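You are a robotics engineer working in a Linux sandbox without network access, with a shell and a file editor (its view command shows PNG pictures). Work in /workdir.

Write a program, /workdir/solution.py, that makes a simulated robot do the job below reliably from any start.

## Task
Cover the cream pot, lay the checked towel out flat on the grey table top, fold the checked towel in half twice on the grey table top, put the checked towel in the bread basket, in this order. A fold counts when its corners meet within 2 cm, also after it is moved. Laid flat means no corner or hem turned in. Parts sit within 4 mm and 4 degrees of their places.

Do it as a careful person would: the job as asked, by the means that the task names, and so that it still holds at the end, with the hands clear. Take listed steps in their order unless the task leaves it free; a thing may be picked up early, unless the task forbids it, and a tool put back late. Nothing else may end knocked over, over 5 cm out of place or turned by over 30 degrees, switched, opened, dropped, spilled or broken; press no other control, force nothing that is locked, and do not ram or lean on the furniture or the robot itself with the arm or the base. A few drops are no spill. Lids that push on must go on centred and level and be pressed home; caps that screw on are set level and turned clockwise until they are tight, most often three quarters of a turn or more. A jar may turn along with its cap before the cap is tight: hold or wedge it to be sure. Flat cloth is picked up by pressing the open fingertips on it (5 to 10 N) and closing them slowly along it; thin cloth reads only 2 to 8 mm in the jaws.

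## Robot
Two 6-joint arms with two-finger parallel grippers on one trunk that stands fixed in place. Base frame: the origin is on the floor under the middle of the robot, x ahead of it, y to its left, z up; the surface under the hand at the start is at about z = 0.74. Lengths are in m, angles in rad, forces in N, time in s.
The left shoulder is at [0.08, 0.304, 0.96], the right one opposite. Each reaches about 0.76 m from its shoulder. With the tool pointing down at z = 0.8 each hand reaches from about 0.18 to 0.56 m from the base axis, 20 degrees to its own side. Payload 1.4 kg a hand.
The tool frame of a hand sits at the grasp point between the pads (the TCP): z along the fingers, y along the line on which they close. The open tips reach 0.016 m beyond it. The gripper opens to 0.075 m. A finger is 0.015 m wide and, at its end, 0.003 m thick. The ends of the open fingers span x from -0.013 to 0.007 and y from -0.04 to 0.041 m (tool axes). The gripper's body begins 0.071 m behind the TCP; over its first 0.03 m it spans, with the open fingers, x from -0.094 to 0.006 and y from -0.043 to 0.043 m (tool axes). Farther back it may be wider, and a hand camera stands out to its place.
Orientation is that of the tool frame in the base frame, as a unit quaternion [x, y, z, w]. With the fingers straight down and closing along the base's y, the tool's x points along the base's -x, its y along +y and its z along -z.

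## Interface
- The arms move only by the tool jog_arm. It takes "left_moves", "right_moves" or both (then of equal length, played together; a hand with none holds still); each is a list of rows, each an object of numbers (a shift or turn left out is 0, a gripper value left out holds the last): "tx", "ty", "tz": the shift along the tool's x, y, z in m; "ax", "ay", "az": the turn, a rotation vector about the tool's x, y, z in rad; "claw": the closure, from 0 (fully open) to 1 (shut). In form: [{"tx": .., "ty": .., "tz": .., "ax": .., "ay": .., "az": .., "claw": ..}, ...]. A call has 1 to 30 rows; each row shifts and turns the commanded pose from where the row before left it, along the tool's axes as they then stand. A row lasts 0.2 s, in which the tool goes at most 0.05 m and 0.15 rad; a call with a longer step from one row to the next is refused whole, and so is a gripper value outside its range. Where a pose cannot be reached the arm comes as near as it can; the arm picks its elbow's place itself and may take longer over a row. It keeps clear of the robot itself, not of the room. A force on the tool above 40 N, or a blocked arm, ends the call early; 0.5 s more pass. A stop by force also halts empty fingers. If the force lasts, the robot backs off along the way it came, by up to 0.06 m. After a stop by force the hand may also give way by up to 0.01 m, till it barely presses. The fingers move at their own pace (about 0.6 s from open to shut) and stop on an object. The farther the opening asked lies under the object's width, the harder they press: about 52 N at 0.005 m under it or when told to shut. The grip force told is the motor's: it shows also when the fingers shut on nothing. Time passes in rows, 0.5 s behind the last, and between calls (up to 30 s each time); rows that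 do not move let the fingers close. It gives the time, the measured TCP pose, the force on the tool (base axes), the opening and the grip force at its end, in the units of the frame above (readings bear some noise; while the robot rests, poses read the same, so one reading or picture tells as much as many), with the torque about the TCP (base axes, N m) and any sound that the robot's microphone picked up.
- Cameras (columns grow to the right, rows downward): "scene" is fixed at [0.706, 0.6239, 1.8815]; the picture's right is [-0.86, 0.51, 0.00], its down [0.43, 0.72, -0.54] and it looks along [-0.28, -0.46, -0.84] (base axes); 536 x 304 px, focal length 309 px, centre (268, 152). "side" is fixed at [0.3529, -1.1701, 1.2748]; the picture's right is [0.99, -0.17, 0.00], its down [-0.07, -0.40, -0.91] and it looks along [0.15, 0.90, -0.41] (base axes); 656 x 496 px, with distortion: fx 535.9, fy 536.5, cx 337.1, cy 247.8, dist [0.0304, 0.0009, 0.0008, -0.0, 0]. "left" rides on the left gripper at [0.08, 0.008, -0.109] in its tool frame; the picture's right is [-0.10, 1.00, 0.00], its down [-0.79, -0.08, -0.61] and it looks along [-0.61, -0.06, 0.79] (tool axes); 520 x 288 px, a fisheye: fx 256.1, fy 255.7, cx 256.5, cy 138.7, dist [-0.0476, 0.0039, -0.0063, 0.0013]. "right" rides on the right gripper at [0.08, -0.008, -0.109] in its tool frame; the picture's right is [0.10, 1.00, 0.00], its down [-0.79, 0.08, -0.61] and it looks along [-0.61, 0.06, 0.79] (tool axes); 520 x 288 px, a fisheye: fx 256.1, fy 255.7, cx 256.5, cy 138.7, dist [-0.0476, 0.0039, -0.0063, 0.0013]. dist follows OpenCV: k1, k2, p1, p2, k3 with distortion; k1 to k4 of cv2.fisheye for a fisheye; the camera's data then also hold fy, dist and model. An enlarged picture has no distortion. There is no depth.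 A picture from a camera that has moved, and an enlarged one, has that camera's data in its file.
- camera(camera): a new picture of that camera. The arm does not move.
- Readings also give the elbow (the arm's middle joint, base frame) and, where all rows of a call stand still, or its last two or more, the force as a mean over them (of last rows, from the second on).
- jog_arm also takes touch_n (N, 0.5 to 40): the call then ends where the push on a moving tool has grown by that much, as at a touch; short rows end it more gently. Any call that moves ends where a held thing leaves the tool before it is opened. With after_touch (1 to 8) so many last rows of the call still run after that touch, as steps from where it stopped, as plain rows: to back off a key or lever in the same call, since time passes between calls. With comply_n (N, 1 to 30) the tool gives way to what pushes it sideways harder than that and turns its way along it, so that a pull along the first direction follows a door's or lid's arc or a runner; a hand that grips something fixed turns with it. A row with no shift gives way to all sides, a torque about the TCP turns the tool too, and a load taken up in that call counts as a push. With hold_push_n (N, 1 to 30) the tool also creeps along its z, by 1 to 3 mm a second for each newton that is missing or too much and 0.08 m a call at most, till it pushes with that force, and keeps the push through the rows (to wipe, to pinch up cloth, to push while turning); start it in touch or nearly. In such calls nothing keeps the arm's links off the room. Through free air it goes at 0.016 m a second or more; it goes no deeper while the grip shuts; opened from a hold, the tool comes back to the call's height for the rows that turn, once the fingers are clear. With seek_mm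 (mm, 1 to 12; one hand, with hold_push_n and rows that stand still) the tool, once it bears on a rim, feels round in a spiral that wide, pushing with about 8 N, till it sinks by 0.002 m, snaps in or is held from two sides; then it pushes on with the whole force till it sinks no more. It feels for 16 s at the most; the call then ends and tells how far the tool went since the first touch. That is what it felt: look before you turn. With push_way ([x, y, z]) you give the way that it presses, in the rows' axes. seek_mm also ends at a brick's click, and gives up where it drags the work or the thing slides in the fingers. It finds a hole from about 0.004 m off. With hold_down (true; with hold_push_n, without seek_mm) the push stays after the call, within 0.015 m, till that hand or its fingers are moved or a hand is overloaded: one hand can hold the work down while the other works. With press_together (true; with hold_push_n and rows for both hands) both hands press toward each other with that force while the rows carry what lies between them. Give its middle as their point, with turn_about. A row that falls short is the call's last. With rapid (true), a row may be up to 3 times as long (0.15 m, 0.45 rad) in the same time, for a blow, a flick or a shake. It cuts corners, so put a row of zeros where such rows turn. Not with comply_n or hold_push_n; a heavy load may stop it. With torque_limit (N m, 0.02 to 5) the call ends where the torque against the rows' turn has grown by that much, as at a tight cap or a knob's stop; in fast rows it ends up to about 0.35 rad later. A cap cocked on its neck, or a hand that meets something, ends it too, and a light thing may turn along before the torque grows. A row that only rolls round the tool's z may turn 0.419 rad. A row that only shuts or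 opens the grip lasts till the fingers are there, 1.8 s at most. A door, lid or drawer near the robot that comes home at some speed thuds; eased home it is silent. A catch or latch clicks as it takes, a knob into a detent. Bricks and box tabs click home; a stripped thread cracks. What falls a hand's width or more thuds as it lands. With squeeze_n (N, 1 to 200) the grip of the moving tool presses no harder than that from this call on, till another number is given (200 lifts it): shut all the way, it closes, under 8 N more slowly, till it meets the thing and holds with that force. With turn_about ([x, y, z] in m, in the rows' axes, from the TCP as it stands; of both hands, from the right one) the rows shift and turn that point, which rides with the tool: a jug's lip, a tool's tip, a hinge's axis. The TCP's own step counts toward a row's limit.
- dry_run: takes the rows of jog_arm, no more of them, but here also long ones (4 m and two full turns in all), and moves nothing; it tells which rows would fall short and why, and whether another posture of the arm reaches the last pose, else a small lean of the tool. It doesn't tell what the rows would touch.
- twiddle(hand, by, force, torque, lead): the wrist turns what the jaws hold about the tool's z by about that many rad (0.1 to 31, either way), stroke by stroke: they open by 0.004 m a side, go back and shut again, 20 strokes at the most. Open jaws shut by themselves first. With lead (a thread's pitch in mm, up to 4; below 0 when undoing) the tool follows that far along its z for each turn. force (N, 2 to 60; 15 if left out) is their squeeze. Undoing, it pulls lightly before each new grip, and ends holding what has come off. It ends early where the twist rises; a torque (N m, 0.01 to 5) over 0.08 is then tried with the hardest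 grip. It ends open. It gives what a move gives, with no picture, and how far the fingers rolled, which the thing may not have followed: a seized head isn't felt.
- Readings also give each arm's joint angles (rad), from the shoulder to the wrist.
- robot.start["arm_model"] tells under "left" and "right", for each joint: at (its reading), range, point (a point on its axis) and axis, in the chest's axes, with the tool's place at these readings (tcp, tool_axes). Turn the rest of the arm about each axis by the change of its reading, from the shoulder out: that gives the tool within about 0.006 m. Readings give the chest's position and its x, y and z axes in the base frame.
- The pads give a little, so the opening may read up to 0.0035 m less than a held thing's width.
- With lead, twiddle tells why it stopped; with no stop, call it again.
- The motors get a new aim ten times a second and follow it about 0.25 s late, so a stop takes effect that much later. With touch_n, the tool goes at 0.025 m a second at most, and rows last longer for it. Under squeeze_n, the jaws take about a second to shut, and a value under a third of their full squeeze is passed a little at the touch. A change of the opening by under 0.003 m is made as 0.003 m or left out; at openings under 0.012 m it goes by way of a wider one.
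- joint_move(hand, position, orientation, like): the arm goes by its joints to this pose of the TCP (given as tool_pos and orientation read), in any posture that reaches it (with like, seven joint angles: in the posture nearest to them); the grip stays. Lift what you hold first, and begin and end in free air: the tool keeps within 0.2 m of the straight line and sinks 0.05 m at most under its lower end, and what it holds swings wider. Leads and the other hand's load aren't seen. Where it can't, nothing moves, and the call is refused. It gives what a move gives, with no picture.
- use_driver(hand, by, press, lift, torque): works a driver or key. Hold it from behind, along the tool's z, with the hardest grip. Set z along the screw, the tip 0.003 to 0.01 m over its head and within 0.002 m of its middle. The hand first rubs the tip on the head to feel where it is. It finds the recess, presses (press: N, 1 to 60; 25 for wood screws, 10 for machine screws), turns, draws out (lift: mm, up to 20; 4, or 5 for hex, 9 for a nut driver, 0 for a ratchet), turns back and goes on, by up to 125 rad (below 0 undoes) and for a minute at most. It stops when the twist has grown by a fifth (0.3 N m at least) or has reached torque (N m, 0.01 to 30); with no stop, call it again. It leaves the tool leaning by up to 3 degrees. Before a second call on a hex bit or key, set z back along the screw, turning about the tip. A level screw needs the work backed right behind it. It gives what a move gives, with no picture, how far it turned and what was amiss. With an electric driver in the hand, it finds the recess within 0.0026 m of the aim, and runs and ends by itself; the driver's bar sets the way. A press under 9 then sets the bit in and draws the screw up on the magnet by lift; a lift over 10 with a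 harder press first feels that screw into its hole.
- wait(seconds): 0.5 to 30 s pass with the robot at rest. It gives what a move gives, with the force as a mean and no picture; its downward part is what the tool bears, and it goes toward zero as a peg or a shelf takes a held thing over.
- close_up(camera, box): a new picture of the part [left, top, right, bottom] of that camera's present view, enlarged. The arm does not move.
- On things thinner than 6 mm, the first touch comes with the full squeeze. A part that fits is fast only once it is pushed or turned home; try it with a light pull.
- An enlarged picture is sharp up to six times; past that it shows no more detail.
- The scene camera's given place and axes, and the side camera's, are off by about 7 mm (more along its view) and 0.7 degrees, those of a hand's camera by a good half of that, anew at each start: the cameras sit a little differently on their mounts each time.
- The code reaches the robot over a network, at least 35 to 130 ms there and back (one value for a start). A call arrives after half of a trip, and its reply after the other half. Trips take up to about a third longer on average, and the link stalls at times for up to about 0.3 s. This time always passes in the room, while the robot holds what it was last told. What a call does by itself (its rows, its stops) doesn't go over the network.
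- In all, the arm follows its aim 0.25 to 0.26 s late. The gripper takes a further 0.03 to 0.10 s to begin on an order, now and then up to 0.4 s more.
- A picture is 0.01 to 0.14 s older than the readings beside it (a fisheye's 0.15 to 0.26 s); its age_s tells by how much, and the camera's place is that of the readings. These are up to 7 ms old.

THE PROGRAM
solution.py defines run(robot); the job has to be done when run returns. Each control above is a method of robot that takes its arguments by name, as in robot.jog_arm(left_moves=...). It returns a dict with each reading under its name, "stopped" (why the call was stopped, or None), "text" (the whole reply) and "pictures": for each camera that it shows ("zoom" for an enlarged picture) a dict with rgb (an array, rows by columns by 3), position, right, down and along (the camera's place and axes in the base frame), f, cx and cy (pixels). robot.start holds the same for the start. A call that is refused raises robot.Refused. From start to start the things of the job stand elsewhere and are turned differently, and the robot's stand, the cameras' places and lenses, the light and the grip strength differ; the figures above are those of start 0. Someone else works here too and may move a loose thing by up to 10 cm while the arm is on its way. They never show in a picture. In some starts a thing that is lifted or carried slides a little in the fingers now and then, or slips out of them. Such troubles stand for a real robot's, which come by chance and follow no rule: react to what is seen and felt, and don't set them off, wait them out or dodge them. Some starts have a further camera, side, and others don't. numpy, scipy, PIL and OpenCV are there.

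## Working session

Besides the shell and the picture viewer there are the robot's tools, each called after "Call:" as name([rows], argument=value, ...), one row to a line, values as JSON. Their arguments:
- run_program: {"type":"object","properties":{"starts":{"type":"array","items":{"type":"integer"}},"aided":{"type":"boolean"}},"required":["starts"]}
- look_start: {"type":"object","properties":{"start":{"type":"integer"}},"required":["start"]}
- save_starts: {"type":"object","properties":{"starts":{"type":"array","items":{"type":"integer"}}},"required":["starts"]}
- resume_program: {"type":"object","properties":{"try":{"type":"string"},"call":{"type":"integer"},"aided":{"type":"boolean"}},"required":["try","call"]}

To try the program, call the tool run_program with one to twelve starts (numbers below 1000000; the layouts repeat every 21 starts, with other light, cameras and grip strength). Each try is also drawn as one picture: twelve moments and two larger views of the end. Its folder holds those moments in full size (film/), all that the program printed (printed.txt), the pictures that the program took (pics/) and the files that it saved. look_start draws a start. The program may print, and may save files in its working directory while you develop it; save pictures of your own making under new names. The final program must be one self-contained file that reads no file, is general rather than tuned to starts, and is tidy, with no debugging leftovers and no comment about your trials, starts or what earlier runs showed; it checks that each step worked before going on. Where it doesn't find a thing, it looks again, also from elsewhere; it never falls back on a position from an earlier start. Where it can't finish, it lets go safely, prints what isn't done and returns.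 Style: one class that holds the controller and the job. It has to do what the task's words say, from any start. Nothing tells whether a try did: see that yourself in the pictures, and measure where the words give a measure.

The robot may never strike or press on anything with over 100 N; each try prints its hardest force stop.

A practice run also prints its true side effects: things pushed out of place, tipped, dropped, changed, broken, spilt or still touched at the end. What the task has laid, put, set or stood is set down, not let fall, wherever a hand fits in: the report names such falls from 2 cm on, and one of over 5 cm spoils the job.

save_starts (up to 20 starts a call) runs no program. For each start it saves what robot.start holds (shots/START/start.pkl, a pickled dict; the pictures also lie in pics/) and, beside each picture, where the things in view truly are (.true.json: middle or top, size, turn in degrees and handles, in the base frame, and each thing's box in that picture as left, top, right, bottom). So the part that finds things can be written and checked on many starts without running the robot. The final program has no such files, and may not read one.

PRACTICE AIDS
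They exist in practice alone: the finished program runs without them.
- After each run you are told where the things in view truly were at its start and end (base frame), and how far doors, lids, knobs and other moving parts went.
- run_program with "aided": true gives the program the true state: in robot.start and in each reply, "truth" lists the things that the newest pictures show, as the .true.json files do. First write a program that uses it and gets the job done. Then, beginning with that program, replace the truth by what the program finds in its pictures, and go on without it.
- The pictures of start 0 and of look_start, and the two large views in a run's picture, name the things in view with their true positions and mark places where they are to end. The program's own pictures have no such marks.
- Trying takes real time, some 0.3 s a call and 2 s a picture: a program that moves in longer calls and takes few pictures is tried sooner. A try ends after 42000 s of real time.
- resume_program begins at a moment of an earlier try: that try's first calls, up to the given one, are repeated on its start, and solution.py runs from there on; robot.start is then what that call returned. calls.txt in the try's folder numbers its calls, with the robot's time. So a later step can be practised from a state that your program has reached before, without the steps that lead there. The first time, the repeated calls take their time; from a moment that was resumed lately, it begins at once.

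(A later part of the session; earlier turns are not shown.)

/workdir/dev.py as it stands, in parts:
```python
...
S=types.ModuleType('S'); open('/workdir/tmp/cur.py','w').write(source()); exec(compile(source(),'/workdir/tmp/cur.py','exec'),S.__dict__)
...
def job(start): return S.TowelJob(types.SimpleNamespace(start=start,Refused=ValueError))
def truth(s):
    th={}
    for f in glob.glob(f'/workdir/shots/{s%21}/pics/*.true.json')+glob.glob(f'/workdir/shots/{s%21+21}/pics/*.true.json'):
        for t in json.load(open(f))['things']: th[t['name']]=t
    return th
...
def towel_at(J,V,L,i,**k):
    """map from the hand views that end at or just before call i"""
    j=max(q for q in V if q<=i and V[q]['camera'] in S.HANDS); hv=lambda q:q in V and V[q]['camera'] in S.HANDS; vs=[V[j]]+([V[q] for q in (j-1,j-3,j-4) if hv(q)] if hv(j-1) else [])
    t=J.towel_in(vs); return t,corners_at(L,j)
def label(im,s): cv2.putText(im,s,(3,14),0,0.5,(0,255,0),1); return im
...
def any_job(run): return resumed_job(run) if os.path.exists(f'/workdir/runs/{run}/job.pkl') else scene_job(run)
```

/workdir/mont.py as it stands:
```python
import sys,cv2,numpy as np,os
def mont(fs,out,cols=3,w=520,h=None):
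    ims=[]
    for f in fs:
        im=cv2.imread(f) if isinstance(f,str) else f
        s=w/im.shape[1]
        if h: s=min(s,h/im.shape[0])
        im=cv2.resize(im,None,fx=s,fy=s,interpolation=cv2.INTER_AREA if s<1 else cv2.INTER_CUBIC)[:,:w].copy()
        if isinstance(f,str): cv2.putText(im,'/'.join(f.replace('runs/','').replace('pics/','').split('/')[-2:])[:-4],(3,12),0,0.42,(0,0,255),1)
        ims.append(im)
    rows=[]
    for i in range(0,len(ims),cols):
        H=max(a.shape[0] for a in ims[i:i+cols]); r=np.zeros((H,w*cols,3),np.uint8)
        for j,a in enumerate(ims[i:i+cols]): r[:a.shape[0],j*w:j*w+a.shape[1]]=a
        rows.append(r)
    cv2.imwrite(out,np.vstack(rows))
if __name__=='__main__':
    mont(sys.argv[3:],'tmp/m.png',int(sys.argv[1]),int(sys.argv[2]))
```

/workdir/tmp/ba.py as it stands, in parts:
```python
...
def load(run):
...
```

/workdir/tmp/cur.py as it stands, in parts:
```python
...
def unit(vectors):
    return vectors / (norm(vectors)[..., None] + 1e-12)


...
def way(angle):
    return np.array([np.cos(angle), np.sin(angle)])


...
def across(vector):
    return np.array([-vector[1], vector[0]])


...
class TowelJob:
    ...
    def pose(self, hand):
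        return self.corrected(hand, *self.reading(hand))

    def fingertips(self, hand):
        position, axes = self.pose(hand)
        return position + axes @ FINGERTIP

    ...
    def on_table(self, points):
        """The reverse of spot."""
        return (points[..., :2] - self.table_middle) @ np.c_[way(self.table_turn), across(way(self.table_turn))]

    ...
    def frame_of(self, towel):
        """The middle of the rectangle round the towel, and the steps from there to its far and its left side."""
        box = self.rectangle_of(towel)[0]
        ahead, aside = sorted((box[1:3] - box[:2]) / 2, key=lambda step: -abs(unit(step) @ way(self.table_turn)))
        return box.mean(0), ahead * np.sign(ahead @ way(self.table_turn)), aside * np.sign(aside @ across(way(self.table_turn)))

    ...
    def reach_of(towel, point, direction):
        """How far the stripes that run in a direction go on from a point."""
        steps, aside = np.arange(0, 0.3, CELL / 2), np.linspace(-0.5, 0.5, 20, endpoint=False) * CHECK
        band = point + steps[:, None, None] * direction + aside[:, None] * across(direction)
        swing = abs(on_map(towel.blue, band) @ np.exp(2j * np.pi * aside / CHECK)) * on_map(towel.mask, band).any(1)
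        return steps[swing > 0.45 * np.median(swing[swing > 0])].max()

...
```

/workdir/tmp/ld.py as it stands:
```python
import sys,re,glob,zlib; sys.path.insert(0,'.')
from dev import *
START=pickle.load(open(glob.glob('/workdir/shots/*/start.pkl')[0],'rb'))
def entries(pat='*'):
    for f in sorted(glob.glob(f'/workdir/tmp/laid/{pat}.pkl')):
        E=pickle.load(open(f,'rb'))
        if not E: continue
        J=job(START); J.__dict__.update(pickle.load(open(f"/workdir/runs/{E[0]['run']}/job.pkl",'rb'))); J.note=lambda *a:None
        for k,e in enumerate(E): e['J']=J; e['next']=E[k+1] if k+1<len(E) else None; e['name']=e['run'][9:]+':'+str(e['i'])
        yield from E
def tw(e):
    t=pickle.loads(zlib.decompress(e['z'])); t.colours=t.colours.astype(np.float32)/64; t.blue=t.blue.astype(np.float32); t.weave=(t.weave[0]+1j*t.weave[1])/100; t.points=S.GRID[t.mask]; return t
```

View /workdir/tmp/m.png

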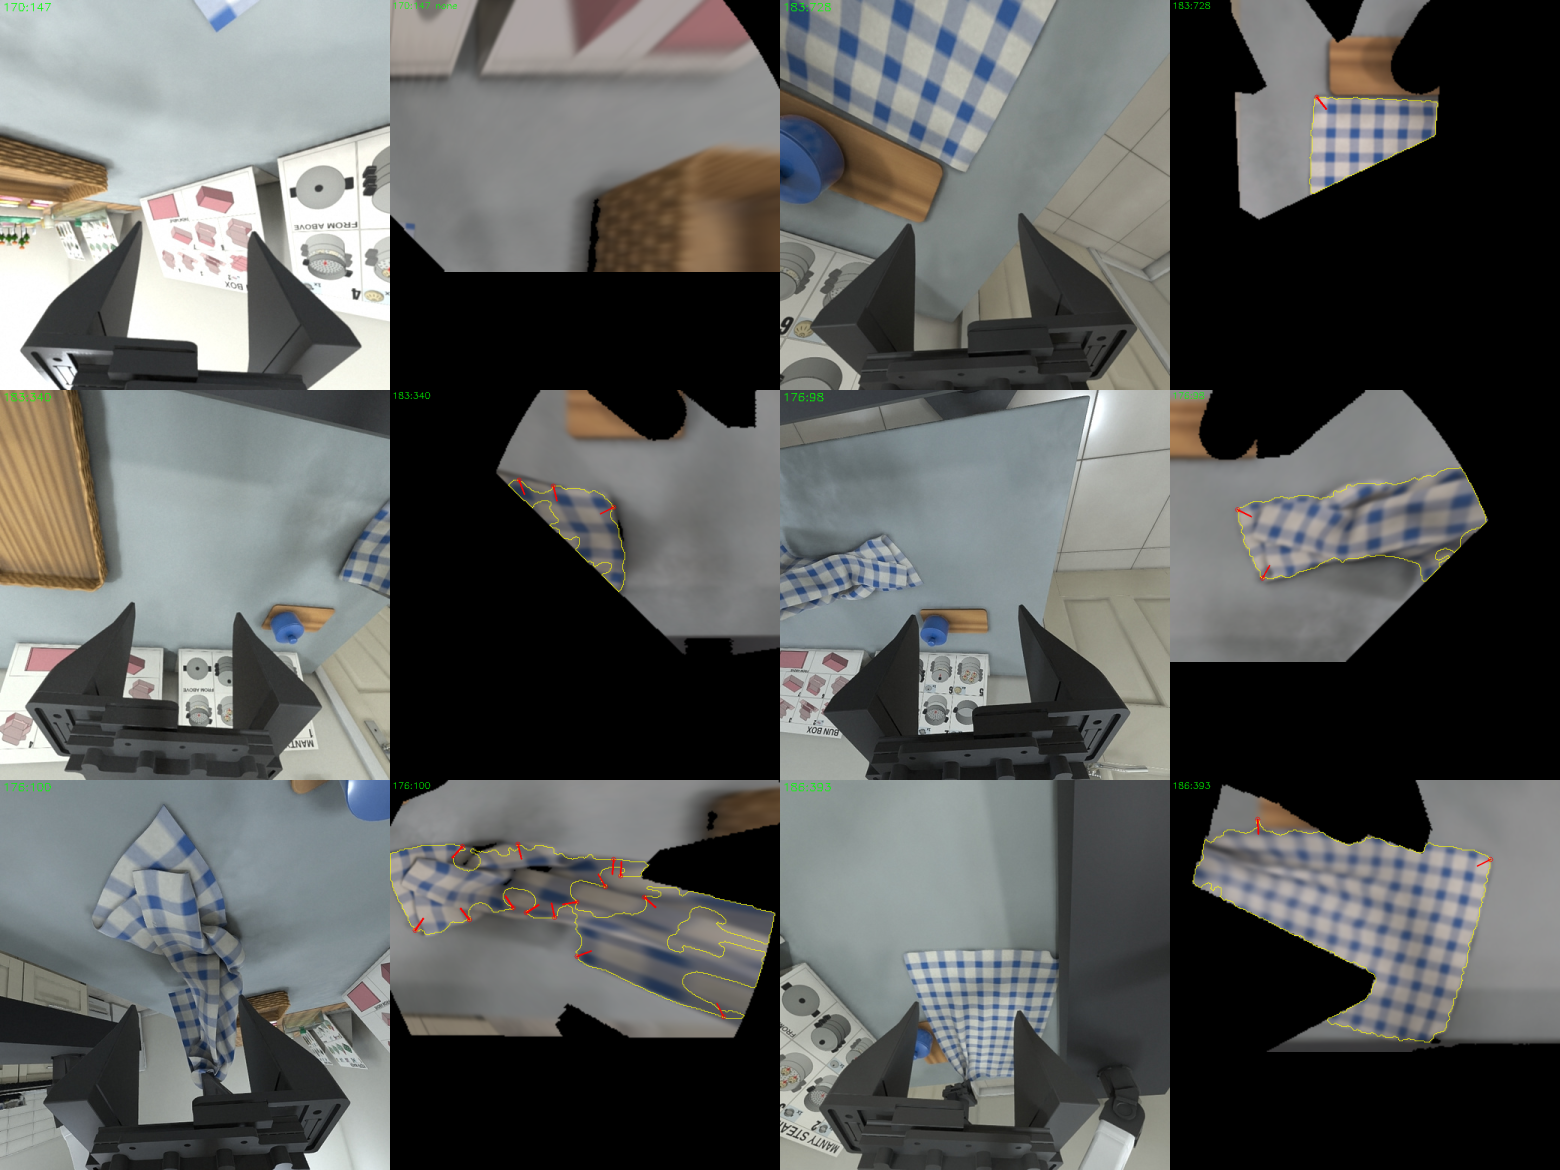

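```bash
cd /workdir && export OMP_NUM_THREADS=1 && cat > tmp/r10.py <<'E'
exec(open('/workdir/tmp/ld.py').read())
last=None
for e in entries('06[78]*'):
    t=tw(e); J=e['J']; P=J.on_table(S.GRID); near=(abs(P-[.05,.355])<[.1,.17]).all(-1)
    m=S.ndimage.binary_opening(near&t.seen&(t.blue<-.45),iterations=2)
    q=P[m]; q2=q[q[:,1]>.37]
    st=abs(t.weave[S.ndimage.binary_erosion(t.mask,iterations=8)].mean())
    if e['run']!=last: print('\n'+e['run'],end=' '); last=e['run']
    if len(q2)>100: print('%s%d(%d,%d,%d)'%(e['last'][:2],e['i'],*(1000*np.r_[np.percentile(q2[:,0],[1,99]),np.percentile(q2[:,1],99.5)]).round()),end=' ')
    if e['area']<.56: print('<a%.2f w%.2f>'%(e['area'],st),end=' ')
E
python3 tmp/r10.py | cut -c1-700
```

```text
067_start147 st87(-5,85,458) <a0.25 w0.25> to166(-5,85,456) to204(-5,85,457) aw234(-7,84,458) sl246(-5,85,458) sl258(-5,85,456) sl270(-5,85,458) sl282(-6,85,457) aw311(-5,84,457) sl323(-5,85,458) sl335(-5,85,458) sl347(-5,85,458) sl359(-5,85,457) aw389(-6,85,458) sl401(-5,85,456) sl413(-5,85,457) sl425(-6,85,458) sl437(-5,86,457) to467(-6,85,456) to497(-6,85,458) aw525(-5,84,457) sl537(-5,85,458) 
067_start148 st73(15,109,448) <a0.22 w0.18> to197(17,109,448) to227(15,109,448) tr262(15,109,448) <a0.24 w0.31> to402(15,109,448) <a0.30 w0.45> to456(15,109,448) tr652(17,109,448) <a0.27 w0.28> 
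067_start150 st91(23,110,462) <a0.31 w0.24> tr140(18,105,460) <a0.29 w0.39> 
067_start153 st73(16,110,448) <a0.23 w0.15> to145(16,108,448) <a0.39 w0.43> to216(16,108,448) <a0.39 w0.48> to270(16,108,448) <a0.49 w0.61> to350(16,108,448) to379(16,108,450) aw410(16,110,448) to438(16,108,448) aw467(16,110,448) st598(16,110,448) <a0.27 w0.81> 
067_start155 st74(14,106,455) <a0.21 w0.16> tr122(14,106,455) <a0.16 w0.18> to192(14,106,455) aw222(14,106,455) tr394(14,106,455) <a0.21 w0.26> to465(14,106,455) aw495(14,106,455) sl507(14,106,455) sl519(14,106,455) st600(14,106,455) <a0.16 w0.21> 
067_start156 st76(13,105,455) <a0.21 w0.07> to148(13,105,455) <a0.38 w0.53> to178(13,105,455) <a0.32 w0.18> to231(13,105,455) <a0.32 w0.58> to302(13,105,455) to332(13,105,455) to363(13,105,455) sl375(13,105,457) sl387(13,105,455) 
067_start157 st71(13,103,457) <a0.23 w0.05> to144(13,103,457) to181(13,103,457) aw212(13,103,457) tr415(15,103,457) <a0.35 w0.11> tr477(13,103,457) <a0.45 w0.08> to547(13,103,457) <a0.51 w0.52> 
067_start158 st71(18,110,447) <a0.22 w0.17> to140(18,110,447) to171(18,110,447) aw202(18,110,447) tr409(20,110,447) <a0.29 w0.49> to479(18,110,447) <a0.48 w0.65> to509(18,110,447) <a0.45 w0.21> to540(18,110,447) <a0.32 w0.35> 
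067_start160 st71(17,109,447) <a0.25 w0.21> to142(17,111,447) to172(17,109,447) aw201(17,109,447) sl213(17,111,447) sl225(17,111,447) st342(17,109,447) <a0.26 w0.84> tr385(17,109,447) <a0.18 w0.24> to456(17,109,447) to487(17,111,447) sl499(17,109,447) sl511(17,109,447) 
067_start161 st71(14,106,454) <a0.30 w0.06> to169(14,104,454) <a0.35 w0.55> to224(12,104,454) to285(12,104,454) <a0.30 w0.20> tr356(14,104,454) <a0.05 w0.66> to427(14,105,454) tr487(12,106,454) <a0.38 w0.12> to558(14,106,454) <a0.42 w0.41> 
067_start165 st69(-5,86,448) <a0.24 w0.18> to140(-5,86,449) to170(-5,86,449) sl182(-5,86,449) sl194(-5,86,449) sl206(-5,86,449) sl218(-5,86,449) to247(-5,86,449) aw276(-5,86,449) sl288(-5,86,448) sl300(-5,86,449) sl312(-5,86,449) sl324(-5,86,449) aw354(-5,87,448) sl366(-5,86,448) sl378(-5,86,449) sl390(-5,86,449) sl402(-5,86,449) aw431(-5,86,448) sl443(-5,86,449) sl455(-5,86,448) sl467(-5,86,449) sl479(-5,86,449) to508(-3,88,448) to545(-5,86,449) 
067_start166 st71(12,106,448) <a0.22 w0.08> to140(12,106,447) to169(12,106,447) aw199(12,106,448) tr395(12,106,448) <a0.17 w0.66> tr444(12,106,448) <a0.03 w0.41> tr493(12,106,447) <a0.13 w0.37> to563(12,106,448) <a0.42 w0.57> 
068_start168 st71(-10,80,458) <a0.25 w0.25> to137(-12,79,458) to219(-10,79,458) to248(-11,79,458) <a0.48 w0.59> to308(-10,80,458) <a0.24 w0.35> tr378(-10,80,458) <a0.35 w0.56> to445(-12,78,458) to474(-11,80,458) to503(-10,80,458) to532(-11,78,458) to561(-10,80,458) aw590(-10,78,458) sl602(-10,80,458) sl614(-10,80,458) 
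068_start169 st168(18,110,449) <a0.23 w0.14> to280(18,111,449) <a0.30 w0.31> to348(18,110,449) <a0.40 w0.08> to399(18,111,450) <a0.22 w0.58> to531(19,111,449) <a0.47 w0.56> to663(18,111,449) to693(18,111,449) to723(19,111,449) 
068_start170 st69(15,105,449) <a0.22 w0.13> to136(15,105,449) tr157(15,105,449) to187(15,107,449) aw217(15,105,449) 
068_start172 st72(16,110,446) <a0.23 w0.06> to138(16,110,446) to167(16,108,446) aw196(16,108,446) st280(16,110,446) <a0.27 w0.62> to418(16,110,446) aw447(16,110,446) sl459(16,110,446) st543(16,110,446) <a0.37 w0.38> to593(16,110,446) aw623(16,110,446) aw652(16,110,446) to681(16,110,446) to709(16,110,446) to737(16,110,446) to766(16,110,446) aw796(16,110,446) 
068_start174 st72(16,110,450) <a0.24 w0.18> to186(16,108,450) to216(18,110,450) to244(16,110,450) sl256(16,108,450) to285(18,110,448) to315(16,110,450) sl327(16,108,450) sl339(18,110,450) sl351(16,110,450) sl363(18,110,450) to392(16,110,450) sl404(16,110,450) aw432(16,110,450) sl444(16,110,450) sl456(16,108,450) 
068_start176 st69(16,108,453) <a0.22 w0.17> tr115(16,108,453) <a0.29 w0.52> tr169(16,108,453) <a0.17 w0.20> to244(16,108,453) aw273(16,108,454) 
068_start180 st70(13,101,449) <a0.24 w0.21> to137(11,103,449) tr170(11,101,449) <a0.37 w0.60> to205(11,101,449) <a0.31 w0.44> to270(11,103,449) <a0.28 w0.21> to343(11,101,449) <a0.39 w0.34> to393(11,101,449) sl405(11,103,449) sl417(11,101,449) sl429(11,101,449) sl441(11,103,449) aw484(11,101,449) to514(11,101,449) aw543(11,103,449) 
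068_start182 st76(15,105,459) <a0.30 w0.06> tr113(15,107,459) <a0.19 w0.73> to179(15,107,459) <a0.43 w0.42> to258(15,107,459) to288(15,107,459) 
068_start183 st72(14,108,460) <a0.23 w0.13> to137(14,107,459) to165(14,108,460) aw193(15,108,459) sl205(15,108,459) sl217(15,108,459) st327(14,108,460) <a0.24 w0.83> tr358(14,108,459) <a0.16 w0.58> to438(14,108,459) aw467(14,108,459) sl479(14,107,459) sl491(14,108,460) aw520(15,108,460) sl532(14,108,460) sl544(14,108,459) aw572(14,108,459) to601(14,108,459) to636(14,108,459) aw665(15,108,459) aw694(15,108,460) sl706(14,108,460) sl718(14,108,459) tr758(10,102,470) tr798(7,99,481) to866(6,99,480) <a0.28 w0.54> 
068_start185 st70(15,107,450) <a0.19 w0.23> tr285(15,107,450) <a0.29 w0.53> to396(15,107,450) aw425(15,107,450) 
068_start186 st73(-6,85,450) <a0.24 w0.17> to139(-7,85,450) to168(-7,85,450) aw197(-7,85,450) sl209(-7,85,450) sl221(-7,85,450) sl233(-6,85,452) tr403(16,86,452) to432(-7,85,450) to460(-7,85,450) <a0.46 w0.40> to488(-7,85,450) to517(-7,83,450) to545(-7,84,450) to574(-7,85,450) to603(-7,85,450) to632(-7,85,450) <a0.46 w0.27> to695(-7,85,450) aw724(-4,85,450) sl736(-6,85,451) sl748(-7,85,450) 
068_start188 st73(16,108,450) <a0.27 w0.04> to153(14,107,450) to182(14,108,450) to212(14,108,450) to241(14,108,450) to270(14,108,450) to298(14,108,450) aw328(14,108,450) sl340(14,108,450) sl352(14,107,450) 
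```

```bash
cd /workdir && export OMP_NUM_THREADS=1 && cat src/25_things.py && python3 - <<'E'
import sys; sys.path.insert(0,'.')
from dev import *
for f in sorted(glob.glob('runs/06[178]*/job.pkl')):
    d=pickle.load(open(f,'rb')); s=int(f.split('start')[1].split('/')[0]); th=truth(s); T=th['grey table top']; B=th['serving board']
    ot=lambda p:(np.array(p[:2])-d['table_middle'])@np.c_[S.way(d['table_turn']),S.across(S.way(d['table_turn']))]
    print(s,s%21,'mid',d['table_middle'].round(3),'true',T['top'][:2],'turn %.3f'%d['table_turn'],T['yaw'],'board_edge %.3f'%d['board_edge'],'true board',(ot(B['centre'])-[.047,0]).round(3),'pot',ot(d['pot']).round(3),'centre %.3f lane %.3f'%(d['centre'],d.get('lane',0)))
E
```

```text
    # ------------------------------------------------------------------ finding the table, the basket, the pot and its lid

    @staticmethod
    def blueness(view):
        logs = np.log(cv2.GaussianBlur(view["rgb"].astype(np.float32), (0, 0), 0.8) + 6)
        return logs[..., 2] - logs[..., 0]

    def blue_in(self, view, margin):
        """The pixels that are bluer than the grey things by a margin."""
        blue = self.blueness(view)
        lit = view["rgb"][..., 2] > 0.42 * np.median(view["rgb"][..., 2][abs(blue - 0.1) < 0.25])
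        return lit & (blue > np.median(blue[abs(blue - 0.1) < 0.25]) + margin)

    def mapped(self, view, values, height):
        """A picture's values laid on the map at some height, and where the picture shows the map at all."""
        pixels = project(view, at_height(GRID, height)).astype(np.float32)
        seen = cv2.remap(1 - self.hidden(view), pixels, None, cv2.INTER_NEAREST) > 0
        return cv2.remap(values.astype(np.float32), pixels, None, cv2.INTER_LINEAR, borderMode=cv2.BORDER_REPLICATE), seen

    def find_rectangle(self, views, height, half, belongs, guess, reach):
        """Middle and turn of a rectangle, and how well it shows.

        belongs tells, from 0 to 1, which points are of it, given their blueness and lightness beside the table's.
        """
        votes, weights = 0, 0.2
        for view in views:
            blue, seen = self.mapped(view, self.blueness(view), height)
            light = self.mapped(view, np.log(view["rgb"].mean(2) + 6), height)[0]
            bare = seen & (norm(GRID - [0.5, 0.05]) < 0.2) & (abs(blue - 0.15) < 0.35)
            if bare.sum() > 500:
                weight = seen * (0.3 / norm(at_height(GRID, height) - view["position"]))
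                vote = belongs(blue - np.median(blue[bare]), light - np.median(light[bare]))
                # What stands high enlarges a thing in some views, so a vote against counts more.
                weight *= 2 - 1.5 * vote
                votes, weights = votes + weight * (2 * vote - 1), weights + weight
        sides = np.repeat(1j**np.arange(4), 24)
        outline = sides * (1 + 1j * np.tile(np.linspace(-0.85, 0.85, 24), 4))
        outline = outline.real * half[0] + 1j * outline.imag * half[1]
        best, lever = np.array(guess, float), np.array([1, 1, 1 / max(half)])
        for step in (0.02, 0.005, 0.001):
            blurred = ndimage.gaussian_filter(votes / weights, (0.4 * step + 0.002) / CELL)
            poses = best + np.array(list(itertools.product(*(np.arange(-far, far + 1e-6, size) for far, size in zip(reach, step * lever)))))
            scores = 0
            for sign in (1, -1):
                points = poses[:, :1] + 1j * poses[:, 1:2] + np.exp(1j * poses[:, 2:]) * (outline - sign * (step + 0.004) * sides)
                scores += sign * on_map(blurred, np.stack([points.real, points.imag], -1)).mean(1) / 2
            best, reach = poses[scores.argmax()], 1.2 * step * lever
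        return best, scores.max()

    def find_table(self, views):
        pose, shown = self.find_rectangle(views, TABLE_Z, TABLE_HALF, lambda blue, light: np.exp(-(blue / 0.11)**2 - (light / 0.9)**4), [0.6, 0, 0], [0.2, 0.5, 1])
        self.table_middle, self.table_turn = pose[:2], pose[2]
        self.note("table", pose, round(shown, 2))
        return shown > 0.1

    def find_wooden(self, views, height, half, guess, reach):
        """A wooden rectangle's pose, its corners on the table, and whether it shows."""
        pose, shown = self.find_rectangle(views, height, half, lambda blue, _: np.clip(-2 * blue - 0.3, 0, 1), np.r_[guess, self.table_turn], reach)
        return pose, self.on_table(pose[:2] + (SIGNS * half) @ np.array([way(pose[2]), across(way(pose[2]))])), shown > 0.15

    def find_basket(self, views):
        pose, corners, shows = self.find_wooden(views, BASKET_TOP, BASKET_HALF, self.spot(-0.05, 0), [0.25, 0.5, 0.8])
        self.note("basket", pose, shows)
        if shows:
            self.basket, self.basket_edge = pose, corners[:, 1].max()
        return shows

    def find_board(self, views):
        pose, corners, shows = self.find_wooden(views, TABLE_Z + 0.006, BOARD_HALF, self.pot[:2], [0.06, 0.1, 0.45])
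        self.board = pose if shows else np.r_[self.pot[:2] + BOARD_HALF[1] / 2 * across(way(self.table_turn)), self.table_turn]
        self.board_edge = corners[:, 0].min() if shows else self.on_table(self.pot)[0] - BOARD_HALF[0]
        self.note("board", pose, self.board_edge, shows)

    def agreed(self, views, masks, height, radius):
        """How well the views agree, for each point of the map, that a disc at some height lies within their masks."""
        maps = [self.mapped(view, mask, height) for view, mask in zip(views, masks)]
        share = sum(values * seen for values, seen in maps) / np.maximum(sum(seen for _, seen in maps), 2)
        return cv2.filter2D(share**2, -1, disc(radius) / disc(radius).sum())

    def blue_things(self, views):
        """Rough poses of the pot and of its lid, from where all views agree on solid blue or on cream within blue."""
        blues = [self.blue_in(view, 0.35) for view in views]
        solids = [blue.astype(np.uint8) for blue in blues]
        for solid in solids:
            for contour in cv2.findContours(solid, cv2.RETR_EXTERNAL, cv2.CHAIN_APPROX_SIMPLE)[0]:
                cv2.fillConvexPoly(solid, cv2.convexHull(contour), 1)
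        low, high = (self.agreed(views, solids, height, 0.028) for height in (TABLE_Z + 0.017, POT_RIM - 0.012))
        cream = low * self.agreed(views, [solid & ~blue for solid, blue in zip(solids, blues)], POT_RIM - 0.008, 0.016)
        is_open = cream.max() > 0.15
        best = np.unravel_index((low * high + 3 * is_open * cream).argmax(), low.shape)
        pot = np.r_[GRID[best], POT_RIM, 0, 0]
        if high[best] < 0.15:
            return None, None
        if not is_open:
            return pot, pot.copy()
        others = [solid & ~silhouette(view, round_body(POT, pot)) for view, solid in zip(views, solids)]
        low = self.agreed(views, others, TABLE_Z + 0.017, 0.028) * (norm(GRID - pot[:2]) > 0.06)
        self.note("blue", pot[:2], GRID.reshape(-1, 2)[low.argmax()], np.array([high[best], cream.max(), low.max()]))
        return pot, np.r_[GRID.reshape(-1, 2)[low.argmax()], TABLE_Z + 0.013, 0, 0] if low.max() > 0.3 else None

    def fit_round(self, views, shape, guess, tilting, rising=0.01, cover=None):
        """Fit a round blue thing to its outlines. Returns its pose and the share of the outlines that fits.

        The first ring shows badly, so an outline counts only where another ring is outermost.
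        tilting and rising tell how unsure the guess is; cover holds the points of a thing in front.
        """
        ways = way(np.linspace(0, 2 * np.pi, 48, endpoint=False))
        spread = np.r_[0.02, 0.02, rising, tilting, tilting, [0.002 * (len(views) > 1)] * 3 * len(views)]
        scales = [view["f"] / norm(view["position"] - guess[:3]) for view in views]
        covers = [self.hidden(view) > 0 if cover is None else ndimage.binary_dilation(silhouette(view, cover), iterations=6) for view in views]
        masks = []
        for view, covered in zip(views, covers):
            patches = ndimage.label(ndimage.binary_opening(self.blue_in(view, 0.27) & ~covered, iterations=2))[0]
            inside = patches[silhouette(view, round_body(shape, guess))]
            masks.append((patches > 0) & np.isin(patches, np.flatnonzero(np.bincount(inside) > 0.03 * len(inside))))

        def bodies(errors):
            return round_body(shape, guess + (errors * spread)[:5]) + (errors * spread)[5:].reshape(-1, 1, 1, 3)

        def misses(errors):
            return np.concatenate([((project(view, body) @ ways).max((0, 1)) - bound)[usable] / scale
                                   for view, body, scale, (bound, usable) in zip(views, bodies(errors), scales, bounds)])

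        def cost(errors, margin):
            miss = misses(errors)
            return np.r_[np.sign(miss) * np.sqrt(np.log1p((6 * miss / margin)**2)), errors]

        errors = np.zeros(len(spread))
        for margin in (0.015, 0.012, 0.008, 0.005, 0.003):
            bounds = []
            for view, mask, covered, body, scale in zip(views, masks, covers, bodies(errors), scales):
                blot = np.argwhere(mask & (ndimage.distance_transform_edt(~silhouette(view, body)) < margin * scale))[:, ::-1]
                if len(blot) < 100:
                    return guess, 0.0
                pixels = project(view, body).reshape(-1, 2)
                outermost = (pixels @ ways).argmax(0)
                in_sight = ndimage.map_coordinates(ndimage.binary_erosion(~covered, iterations=3), pixels[outermost].T[::-1], order=0)
                bounds.append(((blot @ ways).max(0) + 0.5, in_sight & (outermost >= body.shape[1])))
            errors = least_squares(cost, errors, args=(margin,), max_nfev=15).x
        return guess + (errors * spread)[:5], (abs(misses(errors)) < 0.0012).sum() / max(len(misses(errors)), 14 * len(views))

126 0 mid [ 0.495 -0.032] true [0.485, -0.025] turn -0.003 -90.0 board_edge -0.011 true board [-0.008  0.362] pot [0.037 0.314] centre 0.290 lane -0.145
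128 2 mid [ 0.621 -0.171] true [0.635, -0.175] turn -0.002 -90.0 board_edge 0.007 true board [0.016 0.351] pot [0.056 0.303] centre 0.290 lane -0.170
130 4 mid [ 0.525 -0.373] true [0.535, -0.375] turn -0.010 -90.0 board_edge 0.005 true board [0.009 0.354] pot [0.058 0.303] centre 0.345 lane -0.170Traceback (most recent call last):
  File "<stdin>", line 4, in <module>
KeyError: 'serving board'
```

```bash
cd /workdir && export OMP_NUM_THREADS=1 && sed -n 1,75p src/35_lid.py && python3 - <<'E'
import sys; sys.path.insert(0,'.')
from dev import *
for f in sorted(glob.glob('runs/06[178]*/job.pkl')):
    d=pickle.load(open(f,'rb')); s=int(f.split('start')[1].split('/')[0]); th=truth(s); T=th.get('grey table top')
    ot=lambda p:(np.array(p[:2])-d['table_middle'])@np.c_[S.way(d['table_turn']),S.across(S.way(d['table_turn']))]
    if T: print(s,s%21,'true x',T['top'][0],'err',(1000*(d['table_middle']-T['top'][:2])).round(),'board_edge %.3f'%d['board_edge'],'pot',ot(d['pot']).round(3),'centre %.3f lane %.3f'%(d['centre'],d.get('lane',0)))
E
```

```text
    # ------------------------------------------------------------------ covering the pot

    def inspect_pot(self, hand):
        """Look at the pot and its lid from three sides and measure their poses. Tells whether both were found."""
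        views, middle = [], (self.pot + self.lid)[:3] / 2
        for swing in (-0.6, 0.6, 0):
            self.regard(hand, middle, 0.13, swing)
            views.append(self.look_at(hand, middle, 0.07 + norm(self.pot[:2] - self.lid[:2]) * 0.6))
        pot, lid = self.blue_things(views)
        if lid is None:
            return False
        if lid[2] < POT_RIM:
            (pot, pot_fits), (lid, lid_fits) = self.fit_round(views, POT, pot, 0.001), self.fit_round(views, LID, lid, 0.2)
            lid_fits *= lid[2] < POT_RIM - 0.025
        else:
            pot = self.pot if norm(self.pot[:2] - pot[:2]) < 0.04 else pot
            (lid, lid_fits), pot_fits = self.fit_round(views, LID_ON_POT, pot, 0.2), 1
        self.note("inspected", pot, lid, round(pot_fits, 2), round(lid_fits, 2))
        if min(pot_fits, lid_fits) > 0.6 and abs(pot[2] - POT_RIM) < 0.012 and norm(lid[3:]) < 0.5:
            self.pot, self.lid = pot, lid
            return True
        return False

    def covered(self):
        return norm(self.lid[:2] - self.pot[:2]) < 0.013 and abs(self.lid[2] - self.pot[2]) < 0.007 and norm(self.lid[3:]) < 0.07

    def knob_place(self, hand, lid, lean, back=0.0):
        """The place at which the pads close on the knob, with the fingers leaning by so much against the lid's axis."""
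        heading = bearing(lid[:2] - SHOULDER[hand][:2])
        place = np.r_[lid[:3] + turn([*lid[3:], 0]) @ (KNOB * UP), heading, lean - lid[3:] @ across(way(heading)), lid[3:] @ way(heading)]
        place[:3] += axes_at(place) @ [0.004, 0, 0.01 - back]
        return place

    def take_lid(self, hand, seen_twice):
        """Grip the lid by its knob and lift it. Returns the fingers' lean against it and its place in the tool's axes."""
        for _ in range(3):
            demands = ((self.lid, 4), (self.pot + [0, 0, 0.02, 0, 0], 2))
            lean = min(np.arange(0.5, 1.01, 0.025), key=lambda lean: lean + sum(
                weight * (self.orientation(hand, self.knob_place(hand, pose, lean - 0.025), 0) is None) for pose, weight in demands))
            place = self.knob_place(hand, self.lid, lean, 0.04)
            self.move({hand: [shifted(place, rise=0.03), place]}, pace=0.03, claw=0.3)
            self.settle([hand])
            view = self.look_at(hand, self.lid, 0.08)
            lid, fits = self.fit_round([view], LID if self.lid[2] < POT_RIM - 0.015 else LID_ON_POT, self.lid, 0.02)
            self.note("lid near", lid, round(fits, 2), round(lean, 2))
            # The towel may hide the lid from here; then it is enough that the knob shows, or that two inspections agree.
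            if fits < 0.7 and (seen_twice or self.blue_in(view, 0.27)[silhouette(view, round_body(LID[-2:], self.lid))].mean() > 0.7):
                break
            moved = norm(lid[:3] - self.lid[:3])
            if fits < 0.7 or moved > 0.03:
                raise RuntimeError("the lid is not where it was")
            self.lid = lid
            if moved < 0.008:
                break
        self.move({hand: [self.knob_place(hand, self.lid, lean)]}, pace=0.012)
        self.settle([hand], 0.0015)
        self.grip([hand], 0)
        self.note("lid grip", self.opening(hand), self.fingertips(hand) - self.place[hand][:3])
        position, axes = self.pose(hand)
        self.lift([hand], 0.03, pace=0.015)
        if not 0.016 < self.opening(hand) < 0.025:
            raise RuntimeError("the jaws do not hold the knob")
        return lean, (self.lid[:3] - position) @ axes * [1, 0, 1]

    def set_lid(self, hand, lean, held, bias):
        """Measure the lid in the jaws, hold it over the pot, measure the pot under it and ease it down."""
        def place_for(point):
            place = np.r_[point, bearing(point - SHOULDER[hand]), lean, 0]
            axes = self.orientation(hand, place)
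            place[:3] += (axes_at(place) if axes is None else axes) @ (FINGERTIP - held)
            return place

        def held_pose():
            position, axes = self.pose(hand)
            return np.r_[position + axes @ held, 0, 0]
126 0 true x 0.485 err [10. -7.] board_edge -0.011 pot [0.037 0.314] centre 0.290 lane -0.145
128 2 true x 0.635 err [-14.   4.] board_edge 0.007 pot [0.056 0.303] centre 0.290 lane -0.170
130 4 true x 0.535 err [-10.   2.] board_edge 0.005 pot [0.058 0.303] centre 0.345 lane -0.170
131 5 true x 0.585 err [-10.   7.] board_edge 0.006 pot [0.056 0.303] centre 0.290 lane -0.170
133 7 true x 0.585 err [-6.  9.] board_edge 0.005 pot [0.054 0.3  ] centre 0.290 lane -0.170
138 12 true x 0.535 err [-13.   6.] board_edge 0.008 pot [0.055 0.304] centre 0.290 lane -0.170
141 15 true x 0.485 err [13. -5.] board_edge -0.004 pot [0.04 0.31] centre 0.290 lane -0.143
142 16 true x 0.585 err [-8.  5.] board_edge 0.006 pot [0.054 0.303] centre 0.290 lane -0.170
143 17 true x 0.585 err [-10.   3.] board_edge 0.005 pot [0.054 0.304] centre 0.290 lane -0.170
145 19 true x 0.535 err [-10.   4.] board_edge 0.007 pot [0.056 0.303] centre 0.290 lane -0.170
146 20 true x 0.585 err [-11.   3.] board_edge 0.006 pot [0.054 0.304] centre 0.290 lane -0.170
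147 0 true x 0.485 err [ 2. -2.] board_edge -0.011 pot [0.038 0.31 ] centre 0.290 lane -0.138
148 1 true x 0.585 err [-9.  2.] board_edge -0.004 pot [0.056 0.302] centre 0.290 lane -0.170
150 3 true x 0.573 err [-6. -2.] board_edge -0.001 pot [0.053 0.308] centre 0.290 lane -0.170
153 6 true x 0.585 err [-10.   7.] board_edge 0.008 pot [0.054 0.304] centre 0.290 lane -0.170
155 8 true x 0.535 err [-11.  -5.] board_edge 0.004 pot [0.052 0.312] centre 0.345 lane -0.170
156 9 true x 0.585 err [-9.  1.] board_edge 0.005 pot [0.047 0.31 ] centre 0.290 lane -0.170
157 10 true x 0.585 err [-10.  -2.] board_edge 0.004 pot [0.054 0.308] centre 0.290 lane -0.170
158 11 true x 0.585 err [-12.   8.] board_edge 0.006 pot [0.057 0.302] centre 0.290 lane -0.170
160 13 true x 0.535 err [-10.   8.] board_edge 0.009 pot [0.055 0.303] centre 0.290 lane -0.170
161 14 true x 0.585 err [-10.   3.] board_edge 0.004 pot [0.053 0.307] centre 0.290 lane -0.170
165 18 true x 0.485 err [1. 7.] board_edge -0.011 pot [0.037 0.303] centre 0.290 lane -0.139
166 19 true x 0.535 err [-8.  6.] board_edge 0.004 pot [0.052 0.302] centre 0.290 lane -0.170
168 0 true x 0.485 err [ 8. -2.] board_edge -0.017 pot [0.034 0.311] centre 0.290 lane -0.143
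169 1 true x 0.585 err [-11.   0.] board_edge 0.007 pot [0.055 0.304] centre 0.290 lane -0.170
170 2 true x 0.635 err [-13.   2.] board_edge 0.006 pot [0.054 0.306] centre 0.290 lane -0.170
172 4 true x 0.535 err [-10.   2.] board_edge 0.005 pot [0.057 0.304] centre 0.345 lane -0.170
174 6 true x 0.585 err [-10.   7.] board_edge 0.008 pot [0.053 0.305] centre 0.290 lane -0.170
176 8 true x 0.535 err [-11.  -5.] board_edge 0.005 pot [0.054 0.312] centre 0.345 lane -0.170
180 12 true x 0.535 err [-11.   6.] board_edge 0.004 pot [0.053 0.302] centre 0.290 lane -0.170
182 14 true x 0.585 err [-11.   0.] board_edge 0.007 pot [0.051 0.31 ] centre 0.290 lane -0.170
183 15 true x 0.485 err [  7. -11.] board_edge 0.004 pot [0.049 0.316] centre 0.290 lane -0.136
185 17 true x 0.585 err [-12.   2.] board_edge 0.004 pot [0.055 0.305] centre 0.290 lane -0.170
186 18 true x 0.485 err [2. 5.] board_edge -0.014 pot [0.034 0.305] centre 0.290 lane -0.140
188 20 true x 0.585 err [-10.   2.] board_edge 0.005 pot [0.053 0.305] centre 0.290 lane -0.170
```

```bash
cd /workdir && export OMP_NUM_THREADS=1 && cat > tmp/r11.py <<'E'
import sys,re; sys.path.insert(0,'.')
from dev import *
ims=[]
for run in sys.argv[1:]:
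    J,V,L=any_job(run); T=open(f'runs/{run}/out.txt').read().split('\n')
    for k,l in enumerate(T):
        if not re.search(r'\] hem \[',l): continue
        m=[re.match(r"\[(\d+) .*pinched \{'right': ([\d.]+)",x) for x in T[max(k-12,0):k]]; m=[x for x in m if x][-1]; b=int(m[1])
        j=int([re.match(r'\[(\d+)',x)[1] for x in T[max(k-16,0):k] if 'misses' in x][-1]); v=V[j]
        f=int([re.match(r'\[(\d+)',x)[1] for x in T[:k] if 'FOLDED' in x][-1]); t,_=towel_at(J,V,L,f-(2 if run<'068' else 0)); ahead=S.unit(J.frame_of(t)[1])
        tips=[]
        for i in range(j-1,b+1):
            if L[i][0]=='jog_arm': J.state=L[i][2]; tips.append(J.fingertips('right'))
        ins=[round(1000*(J.reach_of(t,p[:2]+.05*ahead,-ahead)-.05)) for p in tips]
        print(run,m[2],'inset along the calls',ins,'z',[round(1000*(p[2]-.74)) for p in tips],'force',L[b-2][2]['right_force'],L[b-1][2]['right_force'],'lean',round(float(np.arcsin(J.pose('right')[1][0,2])),2))
        cv2.imwrite(f'tmp/rp_{m[2]}_{run}_{j}.png',label(v['rgb'][40:230,130:390,::-1].copy(),f'{run[9:]} {m[2]}'))
E
rm -f tmp/rp_*; for s in 168 170 172 174 176 180 183 185 186 188; do echo 068_start$s; done | xargs -P2 -n1 python3 tmp/r11.py; python3 - <<'E'
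import glob,cv2,sys; sys.path.insert(0,'.')
from mont import mont
mont([cv2.imread(f) for f in sorted(glob.glob('tmp/rp_*.png'))],'tmp/m.png',4,390)
E
```

```text
068_start170 0.0043 inset along the calls [12, 12, 12, 11, 14, 10] z [4, 4, 4, 3, 3, 6] force [-2.3, -2.8, 6.8] [-0.3, -1.8, 9.0] lean 0.14
068_start168 0.0022 inset along the calls [10, 8, 7, 9, 10, 5] z [-1, -1, -1, -1, -2, 8] force [-2.0, -2.6, 7.8] [-1.9, -3.3, 9.2] lean 0.01
068_start174 0.0046 inset along the calls [15, 15, 14, 15, 16, 10] z [8, 8, 7, 7, 7, 11] force [-1.3, -3.8, 7.1] [-1.3, -2.8, 9.7] lean 0.15
068_start172 0.0021 inset along the calls [15, 15, 15, 9] z [2, 2, 2, 20] force [0.1, 0.0, 7.5] [-0.4, -1.0, 10.2] lean 0.03
068_start172 0.0045 inset along the calls [14, 14, 12, 12, 9] z [2, 2, 2, 2, 20] force [-2.1, -1.2, 8.1] [-0.1, -0.9, 9.6] lean 0.09
068_start176 0.0043 inset along the calls [11, 11, 11, 11, 13, 9] z [-1, -1, -1, -1, -1, 18] force [-1.2, -1.1, 9.1] [-1.5, -2.1, 10.1] lean 0.14
068_start180 0.0042 inset along the calls [10, 11, 10, 9] z [2, 2, 2, 12] force [0.5, 0.0, 7.5] [-0.3, -2.0, 8.8] lean 0.02
068_start183 0.0045 inset along the calls [12, 12, 12, 12, 12, 8] z [4, 4, 4, 4, 4, 13] force [-0.2, -2.6, 7.2] [1.3, -0.7, 9.6] lean 0.02
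068_start185 0.0031 inset along the calls [12, 12, 12, 20, 10] z [4, 4, 4, 4, 8] force [-1.7, -2.7, 6.6] [-1.6, -1.6, 8.8] lean 0.13
068_start188 0.0034 inset along the calls [14, 14, 14, 15, 8] z [2, 2, 1, 1, 6] force [-0.7, -1.4, 8.2] [-1.5, -3.1, 10.4] lean 0.14
068_start186 0.0032 inset along the calls [8, 8, 8, 5] z [3, 2, 2, 16] force [1.4, -0.1, 9.2] [1.3, 0.3, 9.0] lean 0.03
068_start186 0.0032 inset along the calls [10, 10, 8, 9, 4] z [2, 2, 2, 2, 12] force [-1.7, -1.9, 8.3] [-1.1, -2.1, 9.1] lean 0.02
```

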